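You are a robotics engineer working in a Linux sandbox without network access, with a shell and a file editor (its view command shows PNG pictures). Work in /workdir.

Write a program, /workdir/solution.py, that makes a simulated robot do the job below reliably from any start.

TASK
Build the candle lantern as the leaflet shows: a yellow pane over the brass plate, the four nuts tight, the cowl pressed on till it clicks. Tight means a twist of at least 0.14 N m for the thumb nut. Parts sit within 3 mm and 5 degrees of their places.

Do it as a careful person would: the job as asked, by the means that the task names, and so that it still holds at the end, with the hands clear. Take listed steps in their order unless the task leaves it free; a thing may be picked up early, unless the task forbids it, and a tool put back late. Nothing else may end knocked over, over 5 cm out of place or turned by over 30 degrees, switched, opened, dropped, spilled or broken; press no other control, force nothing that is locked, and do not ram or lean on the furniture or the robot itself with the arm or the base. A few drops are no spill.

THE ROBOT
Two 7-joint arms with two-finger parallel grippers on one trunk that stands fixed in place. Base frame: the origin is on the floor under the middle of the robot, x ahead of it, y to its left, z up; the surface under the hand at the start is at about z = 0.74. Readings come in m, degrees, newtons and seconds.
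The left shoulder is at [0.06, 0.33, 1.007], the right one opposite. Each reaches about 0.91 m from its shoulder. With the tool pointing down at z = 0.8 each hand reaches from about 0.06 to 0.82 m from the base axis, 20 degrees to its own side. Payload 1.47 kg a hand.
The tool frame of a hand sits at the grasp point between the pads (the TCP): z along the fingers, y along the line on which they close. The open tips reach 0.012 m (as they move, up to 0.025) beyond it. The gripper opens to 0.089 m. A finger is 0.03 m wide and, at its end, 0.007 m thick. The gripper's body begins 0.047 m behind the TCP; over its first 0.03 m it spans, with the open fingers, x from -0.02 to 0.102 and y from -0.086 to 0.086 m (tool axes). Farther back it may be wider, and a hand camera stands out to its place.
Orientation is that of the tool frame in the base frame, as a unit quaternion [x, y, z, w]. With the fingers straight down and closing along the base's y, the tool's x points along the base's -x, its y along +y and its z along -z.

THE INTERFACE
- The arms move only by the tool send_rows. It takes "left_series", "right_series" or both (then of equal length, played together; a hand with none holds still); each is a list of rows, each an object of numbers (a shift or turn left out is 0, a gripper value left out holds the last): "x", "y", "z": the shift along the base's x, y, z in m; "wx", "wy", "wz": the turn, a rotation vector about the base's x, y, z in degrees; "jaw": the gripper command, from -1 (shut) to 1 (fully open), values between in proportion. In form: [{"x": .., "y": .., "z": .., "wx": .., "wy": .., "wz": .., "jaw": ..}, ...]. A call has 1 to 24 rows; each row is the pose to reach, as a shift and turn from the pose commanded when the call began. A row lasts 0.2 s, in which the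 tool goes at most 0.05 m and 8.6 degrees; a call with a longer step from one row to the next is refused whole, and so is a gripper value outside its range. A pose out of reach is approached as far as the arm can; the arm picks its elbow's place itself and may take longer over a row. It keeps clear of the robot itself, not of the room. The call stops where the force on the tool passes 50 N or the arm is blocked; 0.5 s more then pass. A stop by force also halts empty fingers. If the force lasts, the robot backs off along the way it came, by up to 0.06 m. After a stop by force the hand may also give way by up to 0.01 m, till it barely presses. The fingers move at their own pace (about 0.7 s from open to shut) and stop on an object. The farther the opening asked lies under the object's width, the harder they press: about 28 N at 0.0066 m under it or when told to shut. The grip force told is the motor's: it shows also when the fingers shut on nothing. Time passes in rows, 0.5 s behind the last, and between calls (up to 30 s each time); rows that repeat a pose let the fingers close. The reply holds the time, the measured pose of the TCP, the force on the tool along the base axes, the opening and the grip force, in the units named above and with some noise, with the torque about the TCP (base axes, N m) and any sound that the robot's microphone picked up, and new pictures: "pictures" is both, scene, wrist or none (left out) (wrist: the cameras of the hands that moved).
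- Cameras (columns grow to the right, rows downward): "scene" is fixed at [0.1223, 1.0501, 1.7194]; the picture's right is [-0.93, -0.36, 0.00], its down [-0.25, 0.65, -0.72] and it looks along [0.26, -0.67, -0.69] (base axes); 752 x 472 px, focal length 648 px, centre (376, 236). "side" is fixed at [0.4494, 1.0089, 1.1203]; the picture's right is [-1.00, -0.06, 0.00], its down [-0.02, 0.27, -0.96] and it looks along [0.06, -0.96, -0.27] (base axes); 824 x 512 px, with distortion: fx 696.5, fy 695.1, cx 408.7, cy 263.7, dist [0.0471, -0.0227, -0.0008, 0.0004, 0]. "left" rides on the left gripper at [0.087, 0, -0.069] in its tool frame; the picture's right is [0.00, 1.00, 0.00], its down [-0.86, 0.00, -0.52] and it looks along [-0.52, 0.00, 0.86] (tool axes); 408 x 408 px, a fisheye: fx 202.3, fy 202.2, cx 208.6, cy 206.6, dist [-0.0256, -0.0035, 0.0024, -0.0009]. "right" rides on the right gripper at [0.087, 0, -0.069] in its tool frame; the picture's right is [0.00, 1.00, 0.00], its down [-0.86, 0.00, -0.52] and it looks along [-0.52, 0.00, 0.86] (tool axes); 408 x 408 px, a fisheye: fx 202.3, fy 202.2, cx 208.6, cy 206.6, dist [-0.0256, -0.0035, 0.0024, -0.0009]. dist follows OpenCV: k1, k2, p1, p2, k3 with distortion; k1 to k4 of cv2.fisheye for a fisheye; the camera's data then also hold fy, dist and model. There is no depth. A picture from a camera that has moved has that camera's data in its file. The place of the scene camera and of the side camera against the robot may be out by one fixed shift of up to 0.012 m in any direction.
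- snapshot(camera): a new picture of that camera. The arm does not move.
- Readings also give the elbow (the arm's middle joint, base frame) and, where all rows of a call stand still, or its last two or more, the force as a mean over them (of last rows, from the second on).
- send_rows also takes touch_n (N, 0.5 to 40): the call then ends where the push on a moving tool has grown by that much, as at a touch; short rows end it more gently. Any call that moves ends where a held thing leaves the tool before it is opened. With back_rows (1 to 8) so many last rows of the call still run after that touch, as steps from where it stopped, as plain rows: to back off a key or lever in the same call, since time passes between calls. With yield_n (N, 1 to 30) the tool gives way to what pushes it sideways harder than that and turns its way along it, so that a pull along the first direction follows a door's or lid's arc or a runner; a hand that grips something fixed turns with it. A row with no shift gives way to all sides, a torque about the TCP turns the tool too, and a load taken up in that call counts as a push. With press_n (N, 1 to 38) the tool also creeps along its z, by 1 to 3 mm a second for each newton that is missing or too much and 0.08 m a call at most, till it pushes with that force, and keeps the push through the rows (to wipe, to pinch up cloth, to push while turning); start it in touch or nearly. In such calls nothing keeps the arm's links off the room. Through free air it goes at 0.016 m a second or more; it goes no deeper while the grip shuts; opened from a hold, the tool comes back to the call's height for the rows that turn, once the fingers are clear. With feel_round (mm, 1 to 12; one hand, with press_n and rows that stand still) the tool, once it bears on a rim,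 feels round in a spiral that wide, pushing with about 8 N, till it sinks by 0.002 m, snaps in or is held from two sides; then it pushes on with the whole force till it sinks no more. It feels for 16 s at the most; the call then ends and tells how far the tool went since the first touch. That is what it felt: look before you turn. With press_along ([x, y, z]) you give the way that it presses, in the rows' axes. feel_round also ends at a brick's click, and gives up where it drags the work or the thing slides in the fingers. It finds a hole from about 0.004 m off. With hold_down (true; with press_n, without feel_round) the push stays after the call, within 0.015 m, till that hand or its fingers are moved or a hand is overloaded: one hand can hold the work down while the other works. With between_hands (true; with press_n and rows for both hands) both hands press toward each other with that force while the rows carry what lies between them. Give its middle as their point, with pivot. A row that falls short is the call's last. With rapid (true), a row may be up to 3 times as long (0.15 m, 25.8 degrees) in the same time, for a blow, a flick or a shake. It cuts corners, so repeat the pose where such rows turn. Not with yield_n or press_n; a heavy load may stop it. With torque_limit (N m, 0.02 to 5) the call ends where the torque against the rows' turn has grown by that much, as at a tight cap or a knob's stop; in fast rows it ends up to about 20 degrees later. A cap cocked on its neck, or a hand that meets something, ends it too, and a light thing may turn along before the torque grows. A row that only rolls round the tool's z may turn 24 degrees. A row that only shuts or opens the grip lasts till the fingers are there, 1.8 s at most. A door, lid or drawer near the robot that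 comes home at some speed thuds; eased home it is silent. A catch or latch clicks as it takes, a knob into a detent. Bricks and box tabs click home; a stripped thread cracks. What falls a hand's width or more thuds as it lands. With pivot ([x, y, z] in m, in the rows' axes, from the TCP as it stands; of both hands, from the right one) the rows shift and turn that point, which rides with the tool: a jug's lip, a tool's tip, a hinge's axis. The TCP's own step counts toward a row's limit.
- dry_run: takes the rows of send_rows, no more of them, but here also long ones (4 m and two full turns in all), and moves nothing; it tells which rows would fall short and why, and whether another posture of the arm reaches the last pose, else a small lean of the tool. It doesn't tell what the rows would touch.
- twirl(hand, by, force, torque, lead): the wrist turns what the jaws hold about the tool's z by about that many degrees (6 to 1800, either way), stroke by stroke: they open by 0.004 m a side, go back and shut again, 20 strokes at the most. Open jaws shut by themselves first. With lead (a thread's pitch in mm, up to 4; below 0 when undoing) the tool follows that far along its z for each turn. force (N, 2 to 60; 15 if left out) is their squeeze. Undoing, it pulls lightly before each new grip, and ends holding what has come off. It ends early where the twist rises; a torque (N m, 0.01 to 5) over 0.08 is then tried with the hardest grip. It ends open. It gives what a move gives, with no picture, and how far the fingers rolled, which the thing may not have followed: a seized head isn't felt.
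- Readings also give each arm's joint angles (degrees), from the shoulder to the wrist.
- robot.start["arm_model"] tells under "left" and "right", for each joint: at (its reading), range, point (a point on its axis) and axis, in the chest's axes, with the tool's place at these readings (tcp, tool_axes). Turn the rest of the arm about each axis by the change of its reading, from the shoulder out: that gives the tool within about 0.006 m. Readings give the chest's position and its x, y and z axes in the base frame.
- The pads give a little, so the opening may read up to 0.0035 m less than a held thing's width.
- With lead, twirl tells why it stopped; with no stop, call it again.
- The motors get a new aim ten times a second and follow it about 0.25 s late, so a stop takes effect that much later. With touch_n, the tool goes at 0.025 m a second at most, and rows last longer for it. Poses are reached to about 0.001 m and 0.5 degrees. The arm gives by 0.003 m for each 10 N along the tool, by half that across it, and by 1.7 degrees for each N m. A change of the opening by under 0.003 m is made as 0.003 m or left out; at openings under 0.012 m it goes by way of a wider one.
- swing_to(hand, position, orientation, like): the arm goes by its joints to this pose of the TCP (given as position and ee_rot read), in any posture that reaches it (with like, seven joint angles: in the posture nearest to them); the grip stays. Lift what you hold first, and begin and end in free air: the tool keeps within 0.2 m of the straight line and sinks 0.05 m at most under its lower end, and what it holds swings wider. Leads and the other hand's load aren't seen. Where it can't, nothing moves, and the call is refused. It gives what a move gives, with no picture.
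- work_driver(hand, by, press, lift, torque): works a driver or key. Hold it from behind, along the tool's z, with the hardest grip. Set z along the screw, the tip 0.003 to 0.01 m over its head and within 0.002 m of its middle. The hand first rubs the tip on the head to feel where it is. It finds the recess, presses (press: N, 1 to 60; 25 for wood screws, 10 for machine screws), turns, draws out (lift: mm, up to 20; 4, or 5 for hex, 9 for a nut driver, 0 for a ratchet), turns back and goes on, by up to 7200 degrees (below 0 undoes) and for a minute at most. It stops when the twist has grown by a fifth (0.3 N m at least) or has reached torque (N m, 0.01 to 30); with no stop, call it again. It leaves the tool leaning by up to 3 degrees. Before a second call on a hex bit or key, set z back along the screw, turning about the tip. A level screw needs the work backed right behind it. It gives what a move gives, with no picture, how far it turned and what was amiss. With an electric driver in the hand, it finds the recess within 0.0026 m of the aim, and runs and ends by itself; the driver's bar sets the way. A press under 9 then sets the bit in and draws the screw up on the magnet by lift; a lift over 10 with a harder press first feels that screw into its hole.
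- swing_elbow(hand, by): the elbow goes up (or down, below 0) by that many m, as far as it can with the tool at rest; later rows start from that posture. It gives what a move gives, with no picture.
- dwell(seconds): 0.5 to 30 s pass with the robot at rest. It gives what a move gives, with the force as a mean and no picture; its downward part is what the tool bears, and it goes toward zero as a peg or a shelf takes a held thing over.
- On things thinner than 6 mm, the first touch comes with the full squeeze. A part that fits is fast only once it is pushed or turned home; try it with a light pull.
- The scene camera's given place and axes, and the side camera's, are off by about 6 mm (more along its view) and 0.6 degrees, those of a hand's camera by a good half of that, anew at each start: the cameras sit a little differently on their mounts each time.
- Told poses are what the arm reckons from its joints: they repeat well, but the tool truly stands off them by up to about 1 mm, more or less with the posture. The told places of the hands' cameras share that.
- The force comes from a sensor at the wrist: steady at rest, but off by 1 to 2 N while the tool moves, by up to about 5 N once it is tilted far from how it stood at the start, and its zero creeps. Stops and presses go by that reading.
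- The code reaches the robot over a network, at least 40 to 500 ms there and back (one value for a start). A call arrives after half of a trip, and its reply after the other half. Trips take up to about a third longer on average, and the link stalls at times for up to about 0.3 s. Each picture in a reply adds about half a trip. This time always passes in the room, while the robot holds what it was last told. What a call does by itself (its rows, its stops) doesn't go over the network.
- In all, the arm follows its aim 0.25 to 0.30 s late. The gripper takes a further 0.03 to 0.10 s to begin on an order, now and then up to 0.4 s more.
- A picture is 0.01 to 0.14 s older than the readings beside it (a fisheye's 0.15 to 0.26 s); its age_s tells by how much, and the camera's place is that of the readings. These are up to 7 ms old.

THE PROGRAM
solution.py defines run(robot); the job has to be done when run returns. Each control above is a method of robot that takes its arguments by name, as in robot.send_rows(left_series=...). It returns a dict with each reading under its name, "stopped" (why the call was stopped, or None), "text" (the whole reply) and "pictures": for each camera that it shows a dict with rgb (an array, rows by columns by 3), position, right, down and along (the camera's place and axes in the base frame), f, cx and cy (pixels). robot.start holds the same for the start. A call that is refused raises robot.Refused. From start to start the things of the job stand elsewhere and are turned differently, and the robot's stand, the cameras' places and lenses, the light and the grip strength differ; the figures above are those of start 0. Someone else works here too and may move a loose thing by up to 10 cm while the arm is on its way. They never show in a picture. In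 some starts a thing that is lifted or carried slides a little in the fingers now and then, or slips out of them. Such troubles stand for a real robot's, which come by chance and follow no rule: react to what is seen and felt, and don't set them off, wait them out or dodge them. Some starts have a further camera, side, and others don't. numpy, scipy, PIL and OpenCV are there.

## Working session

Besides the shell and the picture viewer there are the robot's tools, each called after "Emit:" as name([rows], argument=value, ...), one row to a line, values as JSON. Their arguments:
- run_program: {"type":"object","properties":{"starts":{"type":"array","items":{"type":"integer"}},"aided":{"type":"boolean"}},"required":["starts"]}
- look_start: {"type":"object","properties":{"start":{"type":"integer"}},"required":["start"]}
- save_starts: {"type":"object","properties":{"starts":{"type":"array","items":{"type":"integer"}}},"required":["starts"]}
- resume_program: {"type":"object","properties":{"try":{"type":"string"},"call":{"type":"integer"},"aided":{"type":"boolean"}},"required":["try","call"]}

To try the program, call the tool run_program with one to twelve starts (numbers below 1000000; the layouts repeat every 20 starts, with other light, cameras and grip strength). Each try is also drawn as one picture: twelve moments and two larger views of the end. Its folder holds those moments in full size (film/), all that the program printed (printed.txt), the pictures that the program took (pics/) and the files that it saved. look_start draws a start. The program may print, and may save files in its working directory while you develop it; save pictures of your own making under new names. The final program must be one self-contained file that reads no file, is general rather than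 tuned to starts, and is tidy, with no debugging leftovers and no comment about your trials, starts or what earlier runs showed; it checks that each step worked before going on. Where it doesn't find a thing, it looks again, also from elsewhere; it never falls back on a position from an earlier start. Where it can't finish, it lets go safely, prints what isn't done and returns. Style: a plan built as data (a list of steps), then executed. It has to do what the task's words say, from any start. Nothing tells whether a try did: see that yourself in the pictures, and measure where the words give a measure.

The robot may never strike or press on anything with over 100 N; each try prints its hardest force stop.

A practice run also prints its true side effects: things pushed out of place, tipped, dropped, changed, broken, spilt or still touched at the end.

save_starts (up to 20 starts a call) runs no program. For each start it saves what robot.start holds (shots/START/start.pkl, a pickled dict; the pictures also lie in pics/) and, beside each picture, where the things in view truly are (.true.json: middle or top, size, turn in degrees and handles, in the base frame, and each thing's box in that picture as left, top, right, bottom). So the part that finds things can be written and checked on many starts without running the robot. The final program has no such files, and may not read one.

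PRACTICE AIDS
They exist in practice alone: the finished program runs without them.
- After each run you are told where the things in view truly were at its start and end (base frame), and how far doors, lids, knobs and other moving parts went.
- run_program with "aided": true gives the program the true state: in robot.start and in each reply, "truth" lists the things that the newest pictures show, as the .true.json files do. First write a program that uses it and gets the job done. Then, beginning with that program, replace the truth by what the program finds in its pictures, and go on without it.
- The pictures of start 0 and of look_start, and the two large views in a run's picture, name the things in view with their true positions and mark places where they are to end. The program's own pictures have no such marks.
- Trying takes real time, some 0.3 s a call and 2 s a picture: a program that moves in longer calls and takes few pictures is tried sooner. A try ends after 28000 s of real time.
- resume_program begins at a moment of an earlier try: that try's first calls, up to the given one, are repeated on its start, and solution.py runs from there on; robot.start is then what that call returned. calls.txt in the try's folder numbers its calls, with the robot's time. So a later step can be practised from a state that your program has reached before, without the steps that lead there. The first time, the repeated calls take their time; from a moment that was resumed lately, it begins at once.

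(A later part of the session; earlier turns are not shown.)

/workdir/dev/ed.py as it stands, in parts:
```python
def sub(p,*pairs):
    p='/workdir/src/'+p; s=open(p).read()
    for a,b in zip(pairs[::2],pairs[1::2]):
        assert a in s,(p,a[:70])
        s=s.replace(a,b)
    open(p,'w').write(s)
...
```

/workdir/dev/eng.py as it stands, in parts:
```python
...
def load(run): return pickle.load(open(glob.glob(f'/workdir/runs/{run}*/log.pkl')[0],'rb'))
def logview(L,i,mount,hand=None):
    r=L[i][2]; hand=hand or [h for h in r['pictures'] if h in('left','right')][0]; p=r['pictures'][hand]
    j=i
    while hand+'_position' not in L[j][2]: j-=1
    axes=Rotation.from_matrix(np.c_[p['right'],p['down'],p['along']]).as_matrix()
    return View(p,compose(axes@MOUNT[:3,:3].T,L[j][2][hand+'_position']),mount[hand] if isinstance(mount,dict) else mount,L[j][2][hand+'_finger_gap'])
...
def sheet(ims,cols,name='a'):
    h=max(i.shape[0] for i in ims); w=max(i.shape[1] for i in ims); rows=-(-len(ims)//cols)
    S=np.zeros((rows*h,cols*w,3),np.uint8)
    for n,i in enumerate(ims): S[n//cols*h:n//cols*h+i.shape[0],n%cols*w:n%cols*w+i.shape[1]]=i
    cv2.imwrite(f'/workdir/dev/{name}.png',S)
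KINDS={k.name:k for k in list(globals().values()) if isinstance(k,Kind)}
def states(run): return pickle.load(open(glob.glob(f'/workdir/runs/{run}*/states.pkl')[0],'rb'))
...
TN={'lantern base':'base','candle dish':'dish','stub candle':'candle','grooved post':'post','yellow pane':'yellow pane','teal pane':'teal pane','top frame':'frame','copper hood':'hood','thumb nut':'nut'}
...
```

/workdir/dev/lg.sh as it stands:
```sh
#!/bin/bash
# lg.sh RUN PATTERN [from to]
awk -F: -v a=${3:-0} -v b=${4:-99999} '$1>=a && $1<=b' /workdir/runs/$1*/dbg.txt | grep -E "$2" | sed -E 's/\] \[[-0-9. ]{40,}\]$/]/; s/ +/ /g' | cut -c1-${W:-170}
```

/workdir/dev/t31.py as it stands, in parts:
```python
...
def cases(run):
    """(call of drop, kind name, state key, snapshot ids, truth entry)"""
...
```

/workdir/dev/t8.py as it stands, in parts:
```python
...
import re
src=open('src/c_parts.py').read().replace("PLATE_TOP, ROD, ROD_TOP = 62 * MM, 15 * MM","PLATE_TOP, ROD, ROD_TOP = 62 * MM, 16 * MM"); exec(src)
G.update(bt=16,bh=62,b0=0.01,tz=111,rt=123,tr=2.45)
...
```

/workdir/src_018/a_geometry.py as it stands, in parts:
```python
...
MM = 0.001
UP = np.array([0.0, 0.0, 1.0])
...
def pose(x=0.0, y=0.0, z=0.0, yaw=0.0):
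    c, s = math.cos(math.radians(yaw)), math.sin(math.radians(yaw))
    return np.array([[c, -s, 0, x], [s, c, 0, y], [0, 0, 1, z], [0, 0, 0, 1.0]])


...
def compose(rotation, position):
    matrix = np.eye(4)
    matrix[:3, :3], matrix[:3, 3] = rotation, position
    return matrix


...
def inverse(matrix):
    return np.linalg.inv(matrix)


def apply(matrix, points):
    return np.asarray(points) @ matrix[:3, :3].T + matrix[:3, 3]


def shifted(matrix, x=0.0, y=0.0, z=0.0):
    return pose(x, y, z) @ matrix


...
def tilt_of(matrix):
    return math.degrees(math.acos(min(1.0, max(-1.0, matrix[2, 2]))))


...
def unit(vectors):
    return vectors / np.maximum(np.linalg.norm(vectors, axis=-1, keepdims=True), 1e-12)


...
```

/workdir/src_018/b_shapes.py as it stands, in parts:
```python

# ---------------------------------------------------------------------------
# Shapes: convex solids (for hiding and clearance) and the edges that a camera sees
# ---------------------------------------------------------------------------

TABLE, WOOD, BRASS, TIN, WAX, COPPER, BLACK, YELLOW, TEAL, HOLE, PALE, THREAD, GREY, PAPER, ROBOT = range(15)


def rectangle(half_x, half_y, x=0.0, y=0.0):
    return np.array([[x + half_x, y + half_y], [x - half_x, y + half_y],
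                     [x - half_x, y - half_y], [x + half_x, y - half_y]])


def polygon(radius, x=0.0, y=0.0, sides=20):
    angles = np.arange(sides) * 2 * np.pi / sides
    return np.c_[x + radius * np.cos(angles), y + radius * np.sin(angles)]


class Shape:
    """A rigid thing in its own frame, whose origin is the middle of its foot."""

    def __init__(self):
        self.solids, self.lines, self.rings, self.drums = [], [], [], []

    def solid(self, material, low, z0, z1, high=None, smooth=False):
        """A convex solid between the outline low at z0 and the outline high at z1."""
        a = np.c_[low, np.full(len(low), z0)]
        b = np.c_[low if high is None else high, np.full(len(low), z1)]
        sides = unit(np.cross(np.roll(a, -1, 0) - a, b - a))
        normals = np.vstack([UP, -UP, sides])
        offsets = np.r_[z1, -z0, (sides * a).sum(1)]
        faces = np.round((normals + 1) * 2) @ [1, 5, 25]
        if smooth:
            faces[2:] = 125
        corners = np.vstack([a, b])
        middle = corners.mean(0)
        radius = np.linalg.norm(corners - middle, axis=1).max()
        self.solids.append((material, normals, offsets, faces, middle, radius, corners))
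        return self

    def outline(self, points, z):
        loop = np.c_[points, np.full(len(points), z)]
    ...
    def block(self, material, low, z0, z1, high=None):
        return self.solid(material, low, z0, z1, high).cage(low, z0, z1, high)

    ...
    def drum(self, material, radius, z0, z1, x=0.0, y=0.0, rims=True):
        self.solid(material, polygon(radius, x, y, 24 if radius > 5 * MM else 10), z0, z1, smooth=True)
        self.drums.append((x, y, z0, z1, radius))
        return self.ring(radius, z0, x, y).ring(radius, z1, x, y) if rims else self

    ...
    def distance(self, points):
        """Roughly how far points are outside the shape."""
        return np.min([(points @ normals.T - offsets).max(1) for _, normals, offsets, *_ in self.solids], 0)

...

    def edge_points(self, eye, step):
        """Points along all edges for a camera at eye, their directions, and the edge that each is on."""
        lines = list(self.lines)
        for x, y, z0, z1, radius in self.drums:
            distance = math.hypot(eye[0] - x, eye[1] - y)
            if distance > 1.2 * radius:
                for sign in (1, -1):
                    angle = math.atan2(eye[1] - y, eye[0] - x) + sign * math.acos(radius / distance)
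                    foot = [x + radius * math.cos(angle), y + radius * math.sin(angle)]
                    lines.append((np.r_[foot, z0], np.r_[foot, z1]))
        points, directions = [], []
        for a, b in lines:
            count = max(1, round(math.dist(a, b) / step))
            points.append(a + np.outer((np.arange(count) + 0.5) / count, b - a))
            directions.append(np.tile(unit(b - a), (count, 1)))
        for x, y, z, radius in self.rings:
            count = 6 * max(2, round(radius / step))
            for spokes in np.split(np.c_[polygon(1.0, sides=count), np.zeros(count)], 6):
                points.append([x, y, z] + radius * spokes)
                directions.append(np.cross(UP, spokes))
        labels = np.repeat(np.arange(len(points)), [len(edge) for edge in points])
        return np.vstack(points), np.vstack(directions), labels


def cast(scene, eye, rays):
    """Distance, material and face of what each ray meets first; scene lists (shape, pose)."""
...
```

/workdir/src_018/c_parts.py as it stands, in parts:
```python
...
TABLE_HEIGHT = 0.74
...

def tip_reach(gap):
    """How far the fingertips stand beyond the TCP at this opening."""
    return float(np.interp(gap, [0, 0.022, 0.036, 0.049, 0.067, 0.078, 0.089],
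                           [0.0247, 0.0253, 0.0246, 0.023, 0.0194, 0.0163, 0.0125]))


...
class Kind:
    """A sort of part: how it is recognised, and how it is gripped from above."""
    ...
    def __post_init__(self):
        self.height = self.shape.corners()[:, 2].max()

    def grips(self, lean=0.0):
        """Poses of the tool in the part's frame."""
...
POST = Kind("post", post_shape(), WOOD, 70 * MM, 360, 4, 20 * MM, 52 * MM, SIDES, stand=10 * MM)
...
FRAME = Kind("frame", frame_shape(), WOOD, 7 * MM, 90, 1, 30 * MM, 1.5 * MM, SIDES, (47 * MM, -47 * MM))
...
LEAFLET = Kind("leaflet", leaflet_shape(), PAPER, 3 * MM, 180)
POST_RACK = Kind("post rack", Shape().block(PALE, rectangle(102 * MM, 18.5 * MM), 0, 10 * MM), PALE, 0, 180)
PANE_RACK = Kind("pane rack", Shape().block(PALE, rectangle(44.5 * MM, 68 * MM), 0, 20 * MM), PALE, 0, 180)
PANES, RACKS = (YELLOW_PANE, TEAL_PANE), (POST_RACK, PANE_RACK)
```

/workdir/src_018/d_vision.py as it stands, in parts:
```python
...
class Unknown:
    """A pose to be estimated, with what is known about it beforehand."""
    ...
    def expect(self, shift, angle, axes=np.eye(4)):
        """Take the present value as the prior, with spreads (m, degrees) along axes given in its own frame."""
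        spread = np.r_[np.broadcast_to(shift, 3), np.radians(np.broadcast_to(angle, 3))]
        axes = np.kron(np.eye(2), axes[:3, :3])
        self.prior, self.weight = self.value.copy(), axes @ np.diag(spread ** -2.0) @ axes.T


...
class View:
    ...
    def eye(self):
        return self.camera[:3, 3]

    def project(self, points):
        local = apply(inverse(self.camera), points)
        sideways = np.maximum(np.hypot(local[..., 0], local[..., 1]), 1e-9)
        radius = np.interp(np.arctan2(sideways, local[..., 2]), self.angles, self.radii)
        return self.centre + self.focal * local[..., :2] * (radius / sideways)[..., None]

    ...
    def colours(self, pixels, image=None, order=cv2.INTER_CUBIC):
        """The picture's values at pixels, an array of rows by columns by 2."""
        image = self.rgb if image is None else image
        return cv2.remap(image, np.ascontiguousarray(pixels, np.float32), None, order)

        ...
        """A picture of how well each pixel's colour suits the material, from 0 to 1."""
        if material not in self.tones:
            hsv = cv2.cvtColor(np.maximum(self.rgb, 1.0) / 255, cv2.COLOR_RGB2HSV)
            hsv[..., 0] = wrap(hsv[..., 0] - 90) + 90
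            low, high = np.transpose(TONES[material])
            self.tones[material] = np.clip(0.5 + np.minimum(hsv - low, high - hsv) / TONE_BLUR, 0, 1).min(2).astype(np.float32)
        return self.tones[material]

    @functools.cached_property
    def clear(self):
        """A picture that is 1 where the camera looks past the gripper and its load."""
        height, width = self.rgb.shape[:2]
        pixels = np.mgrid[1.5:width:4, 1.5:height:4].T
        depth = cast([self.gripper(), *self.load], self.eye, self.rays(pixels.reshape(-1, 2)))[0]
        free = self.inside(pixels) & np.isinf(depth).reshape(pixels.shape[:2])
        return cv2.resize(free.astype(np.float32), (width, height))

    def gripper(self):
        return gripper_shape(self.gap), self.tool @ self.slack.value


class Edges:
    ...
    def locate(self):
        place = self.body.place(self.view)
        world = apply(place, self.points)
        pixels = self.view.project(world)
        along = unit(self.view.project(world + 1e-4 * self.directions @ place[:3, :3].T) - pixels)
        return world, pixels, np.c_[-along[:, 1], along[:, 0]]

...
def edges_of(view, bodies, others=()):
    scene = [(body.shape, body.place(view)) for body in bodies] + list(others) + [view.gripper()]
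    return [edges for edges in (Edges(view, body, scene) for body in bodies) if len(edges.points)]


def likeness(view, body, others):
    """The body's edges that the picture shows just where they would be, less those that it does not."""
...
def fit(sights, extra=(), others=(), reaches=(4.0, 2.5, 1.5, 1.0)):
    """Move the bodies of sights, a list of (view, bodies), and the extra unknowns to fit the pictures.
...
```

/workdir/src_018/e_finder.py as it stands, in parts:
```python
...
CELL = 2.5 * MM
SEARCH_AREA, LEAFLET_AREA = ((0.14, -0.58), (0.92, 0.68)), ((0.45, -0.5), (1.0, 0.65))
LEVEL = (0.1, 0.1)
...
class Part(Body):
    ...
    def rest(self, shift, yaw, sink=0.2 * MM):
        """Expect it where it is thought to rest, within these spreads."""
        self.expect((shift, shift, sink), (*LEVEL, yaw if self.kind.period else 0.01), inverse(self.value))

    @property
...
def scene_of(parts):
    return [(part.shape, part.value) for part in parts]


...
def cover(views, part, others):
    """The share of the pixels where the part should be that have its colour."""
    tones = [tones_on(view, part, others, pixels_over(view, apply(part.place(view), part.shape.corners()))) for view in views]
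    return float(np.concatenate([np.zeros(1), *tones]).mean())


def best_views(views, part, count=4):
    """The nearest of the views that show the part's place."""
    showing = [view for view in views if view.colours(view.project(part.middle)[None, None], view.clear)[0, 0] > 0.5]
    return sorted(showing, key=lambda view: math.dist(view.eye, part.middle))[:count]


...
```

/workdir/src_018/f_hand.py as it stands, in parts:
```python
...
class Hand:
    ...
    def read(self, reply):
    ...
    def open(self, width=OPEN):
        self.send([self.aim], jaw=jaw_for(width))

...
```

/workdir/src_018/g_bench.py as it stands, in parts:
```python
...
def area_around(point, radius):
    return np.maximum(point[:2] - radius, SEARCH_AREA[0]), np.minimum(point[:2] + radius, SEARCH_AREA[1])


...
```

View /workdir/dev/a.png

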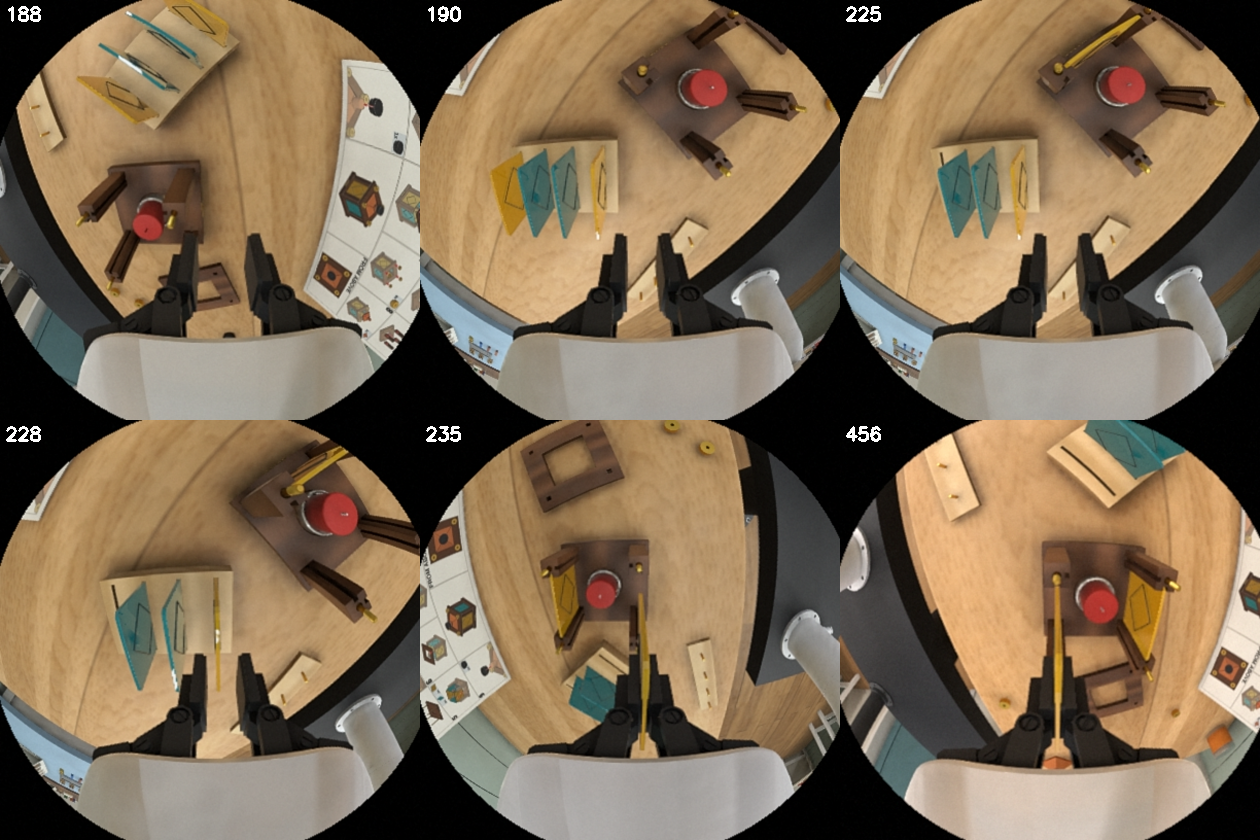

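```bash
cd /workdir && W=130 dev/lg.sh 018_start61 "sight.*pane|held.*pane" 0 420; cat runs/01[78]*/dbg.txt | grep "sight.*pane" | python -c "
import sys,re,numpy as np
E=[]
for l in sys.stdin:
    v=[float(x) for x in l.rsplit('[',1)[1].strip(']\n').split()]; yaw=np.radians(float(re.search(r'yaw (\S+)',l).group(1))); E.append((abs(v[0]*np.cos(yaw)+v[1]*np.sin(yaw)),'yellow' in l))
E=np.array(E); print(np.sort(E[E[:,1]==1,0])[-15:].round(1),np.sort(E[E[:,1]==0,0])[-15:].round(1),len(E))"
```

```text
220: sight [yellow pane [603.52 235.42 748.23] yaw 76.66 n [0.01 0.01] sup 0.92/104] 0.67 [-0.89 -0.3 0.06]
223: sight [yellow pane [603.61 235.39 748.45] yaw 76.68 n [0.04 0.01] sup 0.56/256] 0.92 [ 0.08 -0.03 0.23]
230: held SLID 8 [0.71 0.06 6.35] [yellow pane [ 0.64 0.06 81.2 ] yaw -179.79 n [0.46 0.04] sup 0.98/172]
233: held SLID 6 [0.3 0.01 6.46] [yellow pane [ 0.24 0.01 81.3 ] yaw -179.83 n [ 0.6 -0.04] sup 0.91/198]
284: held SLID 24 [-0.29 -0.1 23.94] [yellow pane [-0.35 -0.1 98.78] yaw -179.80 n [0.4 0.01] sup 0.89/209]
332: held SLID 27 [-0.22 -0.24 27.38] [yellow pane [ -0.28 -0.24 102.23] yaw -179.61 n [ 0.29 -0.05] sup 0.90/207]
351: sight [yellow pane [705.58 211.13 747.99] yaw 76.43 n [-0.01 0.02] sup 0.87/106] 0.6 [-1.36 -0.28 0.09]
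354: sight [yellow pane [705.64 211.12 748.11] yaw 76.16 n [-0. 0.02] sup 0.73/256] 0.9 [ 0.05 -0.01 0.12]
361: held 2 [0.65 0.06 1.1 ] [yellow pane [ 0.81 0.06 75.7 ] yaw 179.94 n [0.11 0.07] sup 0.99/189]
364: held 2 [0.76 0.1 1.09] [yellow pane [ 0.92 0.1 75.68] yaw 179.93 n [0.13 0.06] sup 0.98/218]
374: sight [teal pane [637.19 227.73 748.22] yaw 76.46 n [-0.05 0.01] sup 0.85/106] 0.35 [-1.56 -0.25 0.1 ]
377: sight [teal pane [637.21 227.72 748.31] yaw 76.47 n [-0.04 0.01] sup 0.80/256] 0.83 [ 0.02 -0. 0.09]
384: held SLID 12 [ 0.05 0.12 12.95] [teal pane [ 0.01 0.12 87.65] yaw -179.98 n [0. 0.] sup 0.84/182]
387: held SLID 12 [ 0.12 0.02 12.76] [teal pane [ 0.07 0.02 87.45] yaw -179.92 n [ 0.01 -0.06] sup 0.76/193]
400: sight [teal pane [670.89 219.48 748.12] yaw 76.67 n [-0.09 0.04] sup 0.90/107] 0.26 [-1.95 -0.11 0.1 ]
403: sight [teal pane [670.92 219.45 748.39] yaw 76.71 n [-0.08 0.04] sup 0.95/185] 0.85 [ 0.03 -0.03 0.27]
410: held 0 [ 0.09 0.22 -0.33] [teal pane [ 0.38 0.22 74.37] yaw 179.99 n [0.09 0.01] sup 0.89/193]
413: held 0 [ 0.09 0.26 -0.32] [teal pane [ 0.38 0.26 74.39] yaw 179.87 n [ 0.08 -0.02] sup 0.91/215]
[0.8 0.8 0.8 0.9 0.9 0.9 0.9 1.1 1.2 1.2 1.5 3.  3.5 4.6 8.3] [0.7 0.7 0.8 0.8 0.8 0.9 0.9 1.  1.  1.1 1.2 1.5 1.9 2.8 5. ] 180
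```

```bash
cd /workdir && python - <<'E'
exec(open('dev/ed.py').read())
sub('b_shapes.py','''    def edge_points(self, eye, step):''','''    @functools.cached_property
    def surface(self):
        """Points strewn evenly over the outside, and the normals there."""
        corners, skin = self.corners(), 0.5 * MM
        points = np.random.default_rng(0).uniform(corners.min(0) - skin, corners.max(0) + skin, (40000, 3))
        points = points[np.abs(self.distance(points) - skin / 2) < skin / 2][:360]
        slopes = [self.distance(points + 1e-6 * axis) - self.distance(points) for axis in np.eye(3)]
        return points, unit(np.transpose(slopes))

    def edge_points(self, eye, step):''')
sub('c_parts.py','''POST_RACK = Kind("post rack", Shape().block(PALE, rectangle(102 * MM, 18.5 * MM), 0, 10 * MM), PALE, 0, 180)''','''POST_RACK = Kind("post rack", post_rack_shape(), PALE, 0, 180)''',
'''def tip_reach(gap):''','''def post_rack_shape():
    shape = Shape().block(PALE, rectangle(102 * MM, 18.5 * MM), 0, 10 * MM)
    for x in (-75, -25, 25, 75):
        shape.drum(BRASS, 2 * MM, 10 * MM, 30 * MM, x * MM)
    return shape


def tip_reach(gap):''',
'''        self.height = self.shape.corners()[:, 2].max()
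''','''        self.height = self.shape.corners()[:, 2].max()
        self.centre = UP * self.height / 2
''')
sub('e_finder.py','''        self.expect((shift, shift, sink), (*LEVEL, yaw if self.kind.period else 0.01), inverse(self.value))
''','''        self.expect((shift, shift, sink), (*LEVEL, yaw), inverse(self.value))
        self.weight[5, 5] += 0.0 if self.kind.period else 1e8

    def float(self, shift, angle):
        """Expect it about where it is thought to be, whatever it leans on."""
        self.expect(shift, angle)
        self.weight[5, 5] += 0.0 if self.kind.period else 1e8
''')
open('src/e_hunt.py','w').write('''

# ---------------------------------------------------------------------------
# Finding a part that has fallen, whichever way it lies
# ---------------------------------------------------------------------------

ALIKE = [(WOOD, HOLE, COPPER), (BRASS, YELLOW, THREAD), (GREY, TIN), (BLACK, HOLE), (WAX,), (TEAL,)]


class Clues:
    """How much each pixel of a view speaks for a missing part, given the things that are known."""

    def __init__(self, view, colour, scene):
        size = view.rgb.shape[1::-1]
        pixels = np.mgrid[0.5:size[0]:2, 0.5:size[1]:2].T
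        rays = view.rays(pixels)
        depth, material, _ = (layer.reshape(rays.shape[:2]) for layer in cast(scene, view.eye, rays.reshape(-1, 3)))
        spots = view.eye[:2] + rays[..., :2] * (TABLE_HEIGHT - view.eye[2]) / np.minimum(rays[..., 2:], -1e-3)
        beyond = ~np.all((spots > SEARCH_AREA[0]) & (spots < SEARCH_AREA[1]), -1) & np.isinf(depth)
        alike = [PAPER, *(other for group in ALIKE if colour in group for other in group)]
        explained = cv2.resize(ndimage.binary_dilation(np.isin(material, alike) | beyond).astype(np.float32), size)
        tone = view.tone(colour)
        self.view, self.gain = view, view.clear * (tone * (1.0 - 0.9 * explained) - (1.0 - tone) * (0.4 + 0.6 * view.tone(TABLE)))
        self.depth = cv2.resize(np.minimum(depth, 9.0).astype(np.float32), size, interpolation=cv2.INTER_NEAREST)

    def at(self, points):
        """The gain at points (rows by columns by 3), which is 0 where they are hidden."""
        pixels = self.view.project(points)
        free = np.linalg.norm(points - self.view.eye, axis=-1) < self.view.colours(pixels, self.depth, cv2.INTER_NEAREST) + 2 * MM
        return self.view.colours(pixels, self.gain, cv2.INTER_LINEAR) * free


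def outline_scores(clues, kind, rotations, centres):
    """For each pose of the part, the gain that its picture takes in."""
    points, normals = kind.shape.surface
    points, normals = (points - kind.centre) @ rotations.transpose(0, 2, 1) + centres[:, None], normals @ rotations.transpose(0, 2, 1)
    total = 0.0
    for clue in clues:
        rays = clue.view.eye - points
        total += (clue.at(points) * np.maximum((normals * rays).sum(-1), 0.0) / np.linalg.norm(rays, axis=-1) ** 3).mean(1)
    return total


def rough_poses(clues, kind, area):
    """Poses that suit the clues, the best first: a random search that keeps one for each direction of the part's axis."""
    (x0, y0), (x1, y1) = area
    cells = np.moveaxis(np.mgrid[x0:x1:2 * CELL, y0:y1:2 * CELL, TABLE_HEIGHT + CELL:TABLE_HEIGHT + 0.15:2 * CELL], 0, -1)
    cells = cells.reshape(len(cells), -1, 3)
    odds = np.maximum(sum(clue.at(cells) for clue in clues).ravel(), 0.0) ** 6 + 1e-12
    random, points = np.random.default_rng(0), kind.shape.surface[0] - kind.centre
    rotations = Rotation.random(2000, random).as_matrix()
    centres = random.choice(cells.reshape(-1, 3), 2000, p=odds / odds.sum()) - (rotations @ random.choice(points, 2000)[..., None])[..., 0]
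    corners, radius = kind.shape.corners() - kind.centre, np.linalg.norm(points, axis=1).max()
    for size in np.geomspace(0.4, 0.03, 24):
        centres[:, 2] = np.maximum(centres[:, 2], TABLE_HEIGHT - (rotations[:, 2] @ corners.T).min(1))
        scores = outline_scores(clues, kind, rotations, centres)
        order = np.argsort(-scores)
        best = order[np.sort(np.unique(np.round(1.4 * rotations[order, :, 2]) @ [1, 3, 9], return_index=True)[1])]
        found = [(scores[i], compose(rotations[i], centres[i]) @ pose(*-kind.centre)) for i in best]
        parents = np.r_[best, np.repeat(best, 8), np.repeat(best[:8], 24)]
        steps = random.normal(0, size, (len(parents), 6)) * (random.random((len(parents), 6)) < 0.5)
        steps[:len(best)] = 0
        rotations = Rotation.from_rotvec(steps[:, 3:]).as_matrix() @ rotations[parents]
        centres = centres[parents] + 0.5 * radius * steps[:, :3]
    return found


def laid(kind, place, scene):
    """The nearest pose in which the part lies square on what is under it."""
    centre, up = apply(place, kind.centre), place[2, :3]
    across = unit(up * [1, 1, 0]) if not kind.period else np.eye(3)[np.abs(up[:2]).argmax()] * np.sign(up)
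    axis = UP * np.sign(up[2]) if abs(up[2]) > 0.7 else across
    place = place @ compose(Rotation.align_vectors([up], [axis])[0].as_matrix(), 0.0)
    place = shifted(place, *(centre - apply(place, kind.centre)))
    floor = max(TABLE_HEIGHT, centre[2] - cast(scene, centre, -UP[None])[0][0])
    return shifted(place, z=floor - apply(place, kind.shape.corners())[:, 2].min())


def hunt(views, kind, known, area):
    """The part of this kind that best explains what the known things do not; as a list that is empty if none does."""
    scene = scene_of(known)
    clues = [Clues(view, kind.colour, scene) for view in views]
    poses, found = rough_poses(clues, kind, area), []
    for score, place in poses[:10]:
        for square in (False, True) if score > 0.6 * poses[0][0] else ():
            part = Part(kind, laid(kind, place, scene) if square else place)
            near = best_views(views, part)
            part.rest(3 * MM, 10) if square else part.float(3 * MM, 8)
            fit([(view, [part]) for view in near], (), scene, (4.0, 2.5, 1.5, 1.0))
            part.edges = sum(likeness(view, part, scene) for view in near)
            part.outline = outline_scores(clues, kind, part.value[None, :3, :3], apply(part.value, kind.centre)[None])[0] / poses[0][0]
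            part.cover, part.square, part.score = cover(near, part, scene), square, poses[0][0]
            found.append(part)
    return found
''')
E
cat > dev/t33.py <<'E'
"""offline test of hunt on the drop data; results cached in /tmp/hunt_*.pkl"""
exec(open('/workdir/dev/t31.py').read().split("if __name__")[0])
import multiprocessing as mp
cv2.setNumThreads(1)
def truths(L,ids,kind):
    T={}
    for j in ids:
        for t in L[j][2].get('truth') or []:
            if TN.get(t['name'])==kind: T[tuple(t['centre'])]=t
    return list(T.values())
def err(p,T):
    c=apply(p.value,p.kind.centre); t=min(T,key=lambda t:math.dist(t['centre'],c)); a=tilt_of(p.value); b=t['tilt']
    if p.kind in (POST,FRAME,*PANES): a,b=min(a,180-a),min(b,180-b)
    return math.dist(t['centre'],c)*1000,abs(a-b),t['tilt']
def rank(p): return p.edges*(1.1 if p.square else 1)*max(p.outline,0.05)**2 if p.edges>0 else p.edges
def one(s):
    L,S,C=cases(f'020_start{s}'); extra=[]; out=[]; res=[]
    for n,k,key,ids,t,pl,pr,spot in C:
        st=S[key]; M={h:Unknown(m[0],4*MM,0.4) for h,m in zip(('left','right'),st['hands'])}
        known=[Part(KINDS[a],v) for a,v,_ in st['parts']]+extra; V=[logview(L,i,M) for i in ids]; T=truths(L,ids,k)
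        if any(t['centre'][2]>0.88 for t in T): continue
        t0=time.time(); F=sorted(hunt(V,KINDS[k],known,area_around(spot,0.2)),key=lambda p:-rank(p))
        if not F: out.append(f'{s}/{n} {k} nothing'); continue
        p=F[0]; extra.append(p); E=[err(q,T) if T else (0,0,0) for q in F]; g=min(range(len(F)),key=lambda i:E[i][0]+E[i][1]/2)
        f=lambda i:f"d{E[i][0]:.0f} a{E[i][1]:.0f} t{tilt_of(F[i].value):.0f}{'s' if F[i].square else ' '} e{F[i].edges:.0f} o{F[i].outline:.2f} su{F[i].support:.2f} c{F[i].cover:.2f}"
        bad=E[0][0]>3.5 or E[0][1]>5
        out.append(f"{s}/{n} {k[:6]} {len(V)}v {time.time()-t0:.0f}s sc{p.score:.1f} {f(0)}"+(f"  BAD true t{E[g][2]}; #{g} {f(g)}" if bad else ''))
        res.append((n,k,ids,key,[(q.value,q.square,q.edges,q.outline,q.support,q.cover) for q in F],E))
    pickle.dump(res,open(f'/tmp/hunt_{s}.pkl','wb'))
    return '\n'.join(out)
if __name__=='__main__':
  with mp.Pool(2) as pool:
    for r in pool.imap(one,[int(a) for a in sys.argv[1:]] or (60,62,63,65,66,67,68,69)): print(r,flush=True)
E
time python dev/t33.py
```

```text
60/84 post 4v 7s sc14.7 d1 a1 t84  e12 o0.93 su0.58 c0.94
60/106 post 4v 5s sc13.0 d0 a0 t90s e21 o1.01 su0.96 c0.94
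60/127 post 4v 5s sc12.6 d0 a0 t90s e14 o0.99 su0.82 c0.83
60/152 post 4v 6s sc8.8 d1 a0 t0s e20 o0.93 su0.70 c0.83
60/174 yellow 4v 6s sc15.7 d1 a0 t135  e11 o1.00 su0.95 c0.98
60/194 yellow 4v 6s sc9.6 d1 a0 t0s e14 o1.04 su0.84 c0.95
60/215 teal p 4v 6s sc15.2 d1 a0 t127  e10 o0.95 su0.93 c0.97
60/235 teal p 4v 6s sc18.9 d1 a0 t76  e14 o0.99 su0.93 c0.99
60/255 frame 4v 6s sc15.7 d1 a0 t8  e33 o0.96 su0.77 c0.96
60/277 nut 4v 5s sc7.5 d167 a90 t180s e-0 o0.22 su0.28 c0.52  BAD true t90; #2 d164 a0 t90s e-1 o0.08 su0.29 c0.46
62/512 frame 4v 4s sc14.4 d1 a0 t0s e37 o0.95 su0.92 c0.97
62/544 nut 4v 5s sc8.1 d0 a0 t0s e12 o0.75 su0.90 c0.78
62/600 hood 4v 6s sc11.4 d1 a0 t0s e24 o0.99 su0.80 c0.94
62/625 cowl 4v 6s sc29.8 d0 a0 t13  e-4 o0.96 su0.22 c0.96
63/88 post 4v 5s sc10.6 d1 a0 t0s e24 o0.99 su0.92 c0.88
63/110 post 4v 7s sc6.6 d32 a67 t67  e3 o0.86 su0.30 c0.87  BAD true t0; #9 d7 a0 t0s e1 o0.63 su0.40 c0.89
63/180 frame 4v 6s sc14.8 d0 a0 t8  e34 o0.95 su0.77 c0.97
63/219 nut 4v 5s sc3.9 d147 a43 t90s e12 o0.88 su0.90 c0.54  BAD true t47; #17 d146 a21 t68  e9 o0.61 su0.54 c0.48
63/252 hood 4v 7s sc12.4 d1 a0 t0s e24 o1.02 su0.87 c0.95
65/85 post 4v 6s sc12.8 d0 a0 t90s e19 o1.00 su0.91 c0.90
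65/107 post 4v 5s sc6.3 d0 a0 t0s e16 o0.98 su0.80 c0.82
65/133 post 4v 7s sc6.7 d1 a0 t0s e17 o0.97 su0.89 c0.90
65/155 post 4v 4s sc8.3 d0 a0 t0s e21 o0.93 su0.95 c0.80
65/178 yellow 4v 5s sc5.9 d2 a0 t90s e7 o0.97 su0.83 c0.79
65/202 yellow 4v 5s sc11.5 d1 a0 t148  e11 o0.96 su0.80 c0.90
65/227 frame 4v 4s sc15.1 d2 a0 t0s e38 o0.99 su0.95 c0.96
65/254 nut 4v 5s sc8.2 d8 a141 t141  e7 o0.86 su0.67 c0.81  BAD true t0; #9 d4 a90 t90s e5 o0.79 su0.47 c0.82
65/293 nut 4v 5s sc10.4 d1 a180 t0s e15 o0.82 su0.73 c0.81  BAD true t180; #5 d1 a0 t180s e11 o0.93 su0.92 c0.77
65/315 nut 4v 5s sc6.2 d1 a0 t90s e11 o0.97 su0.89 c0.66
65/337 hood 4v 5s sc11.0 d1 a0 t0s e23 o1.01 su0.94 c0.92
65/361 cowl 4v 5s sc5.8 d0 a0 t56  e-1 o0.64 su0.23 c0.78
66/204 yellow 4v 6s sc18.1 d1 a0 t91  e8 o0.99 su0.93 c1.00
66/228 yellow 4v 6s sc4.5 d2 a0 t103  e9 o0.93 su0.83 c0.96
66/249 teal p 4v 5s sc16.3 d2 a2 t116  e12 o0.91 su0.63 c0.93
66/271 teal p 4v 6s sc4.0 d31 a2 t131  e1 o0.86 su0.36 c0.38  BAD true t90; #16 d11 a0 t90s e-2 o-0.28 su0.16 c0.20
66/297 frame 4v 6s sc15.3 d1 a0 t0s e38 o0.96 su0.94 c0.94
66/394 hood 4v 6s sc11.1 d0 a0 t0s e28 o1.04 su0.81 c0.84
66/418 cowl 4v 5s sc18.1 d0 a0 t41  e-2 o0.94 su0.25 c0.92
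67/40 dish 4v 5s sc18.0 d1 a0 t0s e19 o0.93 su0.73 c0.98
67/63 candle 4v 5s sc14.5 d1 a0 t90s e16 o0.99 su0.83 c0.97
67/85 post 4v 5s sc14.0 d0 a0 t82  e18 o0.98 su0.88 c0.89
67/109 post 4v 4s sc12.4 d2 a0 t90s e21 o1.00 su0.94 c0.91
67/134 post 4v 5s sc5.6 d0 a0 t0s e13 o0.98 su0.81 c0.82
67/155 post 4v 4s sc7.1 d1 a0 t0s e15 o0.96 su0.95 c0.77
67/176 yellow 4v 5s sc7.8 d1 a0 t60  e8 o0.94 su0.93 c0.96
67/196 yellow 4v 5s sc13.5 d1 a0 t94  e11 o0.99 su0.98 c0.91
67/218 teal p 4v 6s sc18.0 d1 a0 t79  e12 o0.97 su0.95 c0.98
67/238 teal p 4v 5s sc16.2 d1 a1 t111  e11 o1.00 su0.98 c1.00
67/262 frame 4v 6s sc15.6 d1 a0 t12  e25 o0.97 su0.79 c0.98
67/287 nut 4v 4s sc2.9 d1 a0 t47  e8 o0.77 su0.87 c0.50
67/332 nut 4v 5s sc5.7 d146 a90 t90s e12 o0.87 su0.71 c0.59  BAD true t0; #14 d145 a71 t71  e7 o0.93 su0.50 c0.59
67/365 hood 4v 6s sc13.6 d1 a0 t0s e27 o1.00 su0.86 c0.95
68/302 frame 4v 4s sc13.6 d2 a0 t0s e35 o0.96 su0.90 c0.95
68/326 nut 4v 5s sc11.4 d2 a26 t154  e9 o0.97 su0.65 c0.86  BAD true t180; #11 d2 a0 t180s e8 o0.90 su0.85 c0.86
68/349 nut 4v 5s sc3.7 d1 a0 t90s e9 o0.95 su0.88 c0.56
68/372 nut 4v 5s sc5.4 d77 a90 t90s e11 o0.93 su0.78 c0.63  BAD true t0; #11 d75 a68 t68  e9 o0.84 su0.53 c0.61
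68/442 cowl 4v 5s sc17.6 d0 a0 t37  e-1 o0.90 su0.18 c0.92
69/83 post 4v 7s sc10.1 d1 a0 t28  e11 o0.97 su0.68 c0.87
69/104 post 4v 5s sc6.9 d1 a0 t90s e11 o0.97 su0.77 c0.87
69/126 post 4v 7s sc12.6 d1 a3 t78  e4 o0.93 su0.47 c0.96
69/148 post 4v 7s sc10.5 d0 a1 t101  e8 o0.97 su0.48 c0.92
69/174 yellow 4v 6s sc7.4 d2 a1 t4  e10 o0.97 su0.70 c0.95
69/194 teal p 4v 6s sc10.8 d1 a0 t0  e13 o1.01 su0.78 c0.95
69/214 teal p 4v 6s sc17.6 d1 a0 t96  e12 o0.89 su0.95 c0.92
69/236 frame 4v 6s sc13.5 d0 a1 t8  e27 o0.96 su0.66 c0.96
69/259 nut 4v 5s sc13.3 d147 a161 t161  e-1 o0.80 su0.24 c0.63  BAD true t0; #5 d132 a0 t0s e-1 o0.23 su0.25 c0.67
69/300 nut 4v 4s sc30.2 d224 a65 t25  e0 o0.92 su0.26 c0.93  BAD true t90; #10 d157 a0 t90s e-4 o-0.10 su0.06 c0.06
real	3m15.642s
user	5m59.082s
sys	0m5.051s
```

```bash
cd /workdir && cat > dev/t34.py <<'E'
"""t34.py s/n ...: overlay of the best hunt result"""
exec(open('/workdir/dev/t31.py').read().split("if __name__")[0])
ims=[]
for a in sys.argv[1:]:
    s,n=map(int,a.split('/')[:2]); j=int((a+'/0').split('/')[2]); L=load(f'020_start{s}'); S=states(f'020_start{s}')
    _,k,ids,key,F,E=next(r for r in pickle.load(open(f'/tmp/hunt_{s}.pkl','rb')) if r[0]==n)
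    M={h:Unknown(m[0],4*MM,0.4) for h,m in zip(('left','right'),S[key]['hands'])}; p=Part(KINDS[k],F[j][0]); c=apply(p.value,p.kind.centre)
    V=sorted([logview(L,i,M) for i in ids],key=lambda v:math.dist(v.eye,c))
    for v in V[:2]:
      for over in (0,1):
        R=int((np.linalg.norm(p.cloud-p.kind.centre,axis=1).max()*1.5)/math.dist(v.eye,c)*202)+3; q=v.project(c); z=170/(2*R)
        im=cv2.resize(cv2.getRectSubPix(v.rgb[:,:,::-1].copy(),(2*R,2*R),tuple(q)).clip(0,255).astype(np.uint8),(170,170),interpolation=cv2.INTER_CUBIC)
        for e in edges_of(v,[p]) if over else []:
            for x in e.locate()[1]: cv2.circle(im,tuple(int(round(t)) for t in (x-q)*z+84.5),1,(0,255,0),-1)
        cv2.putText(im,a,(3,14),0,0.45,(255,255,255),1); ims.append(im)
sheet(ims,8)
E
python dev/t34.py 65/361 66/418 68/442 60/277 65/254 65/293 68/326 69/259 69/300 63/110 66/271 62/544
```

```text
(no output)
```

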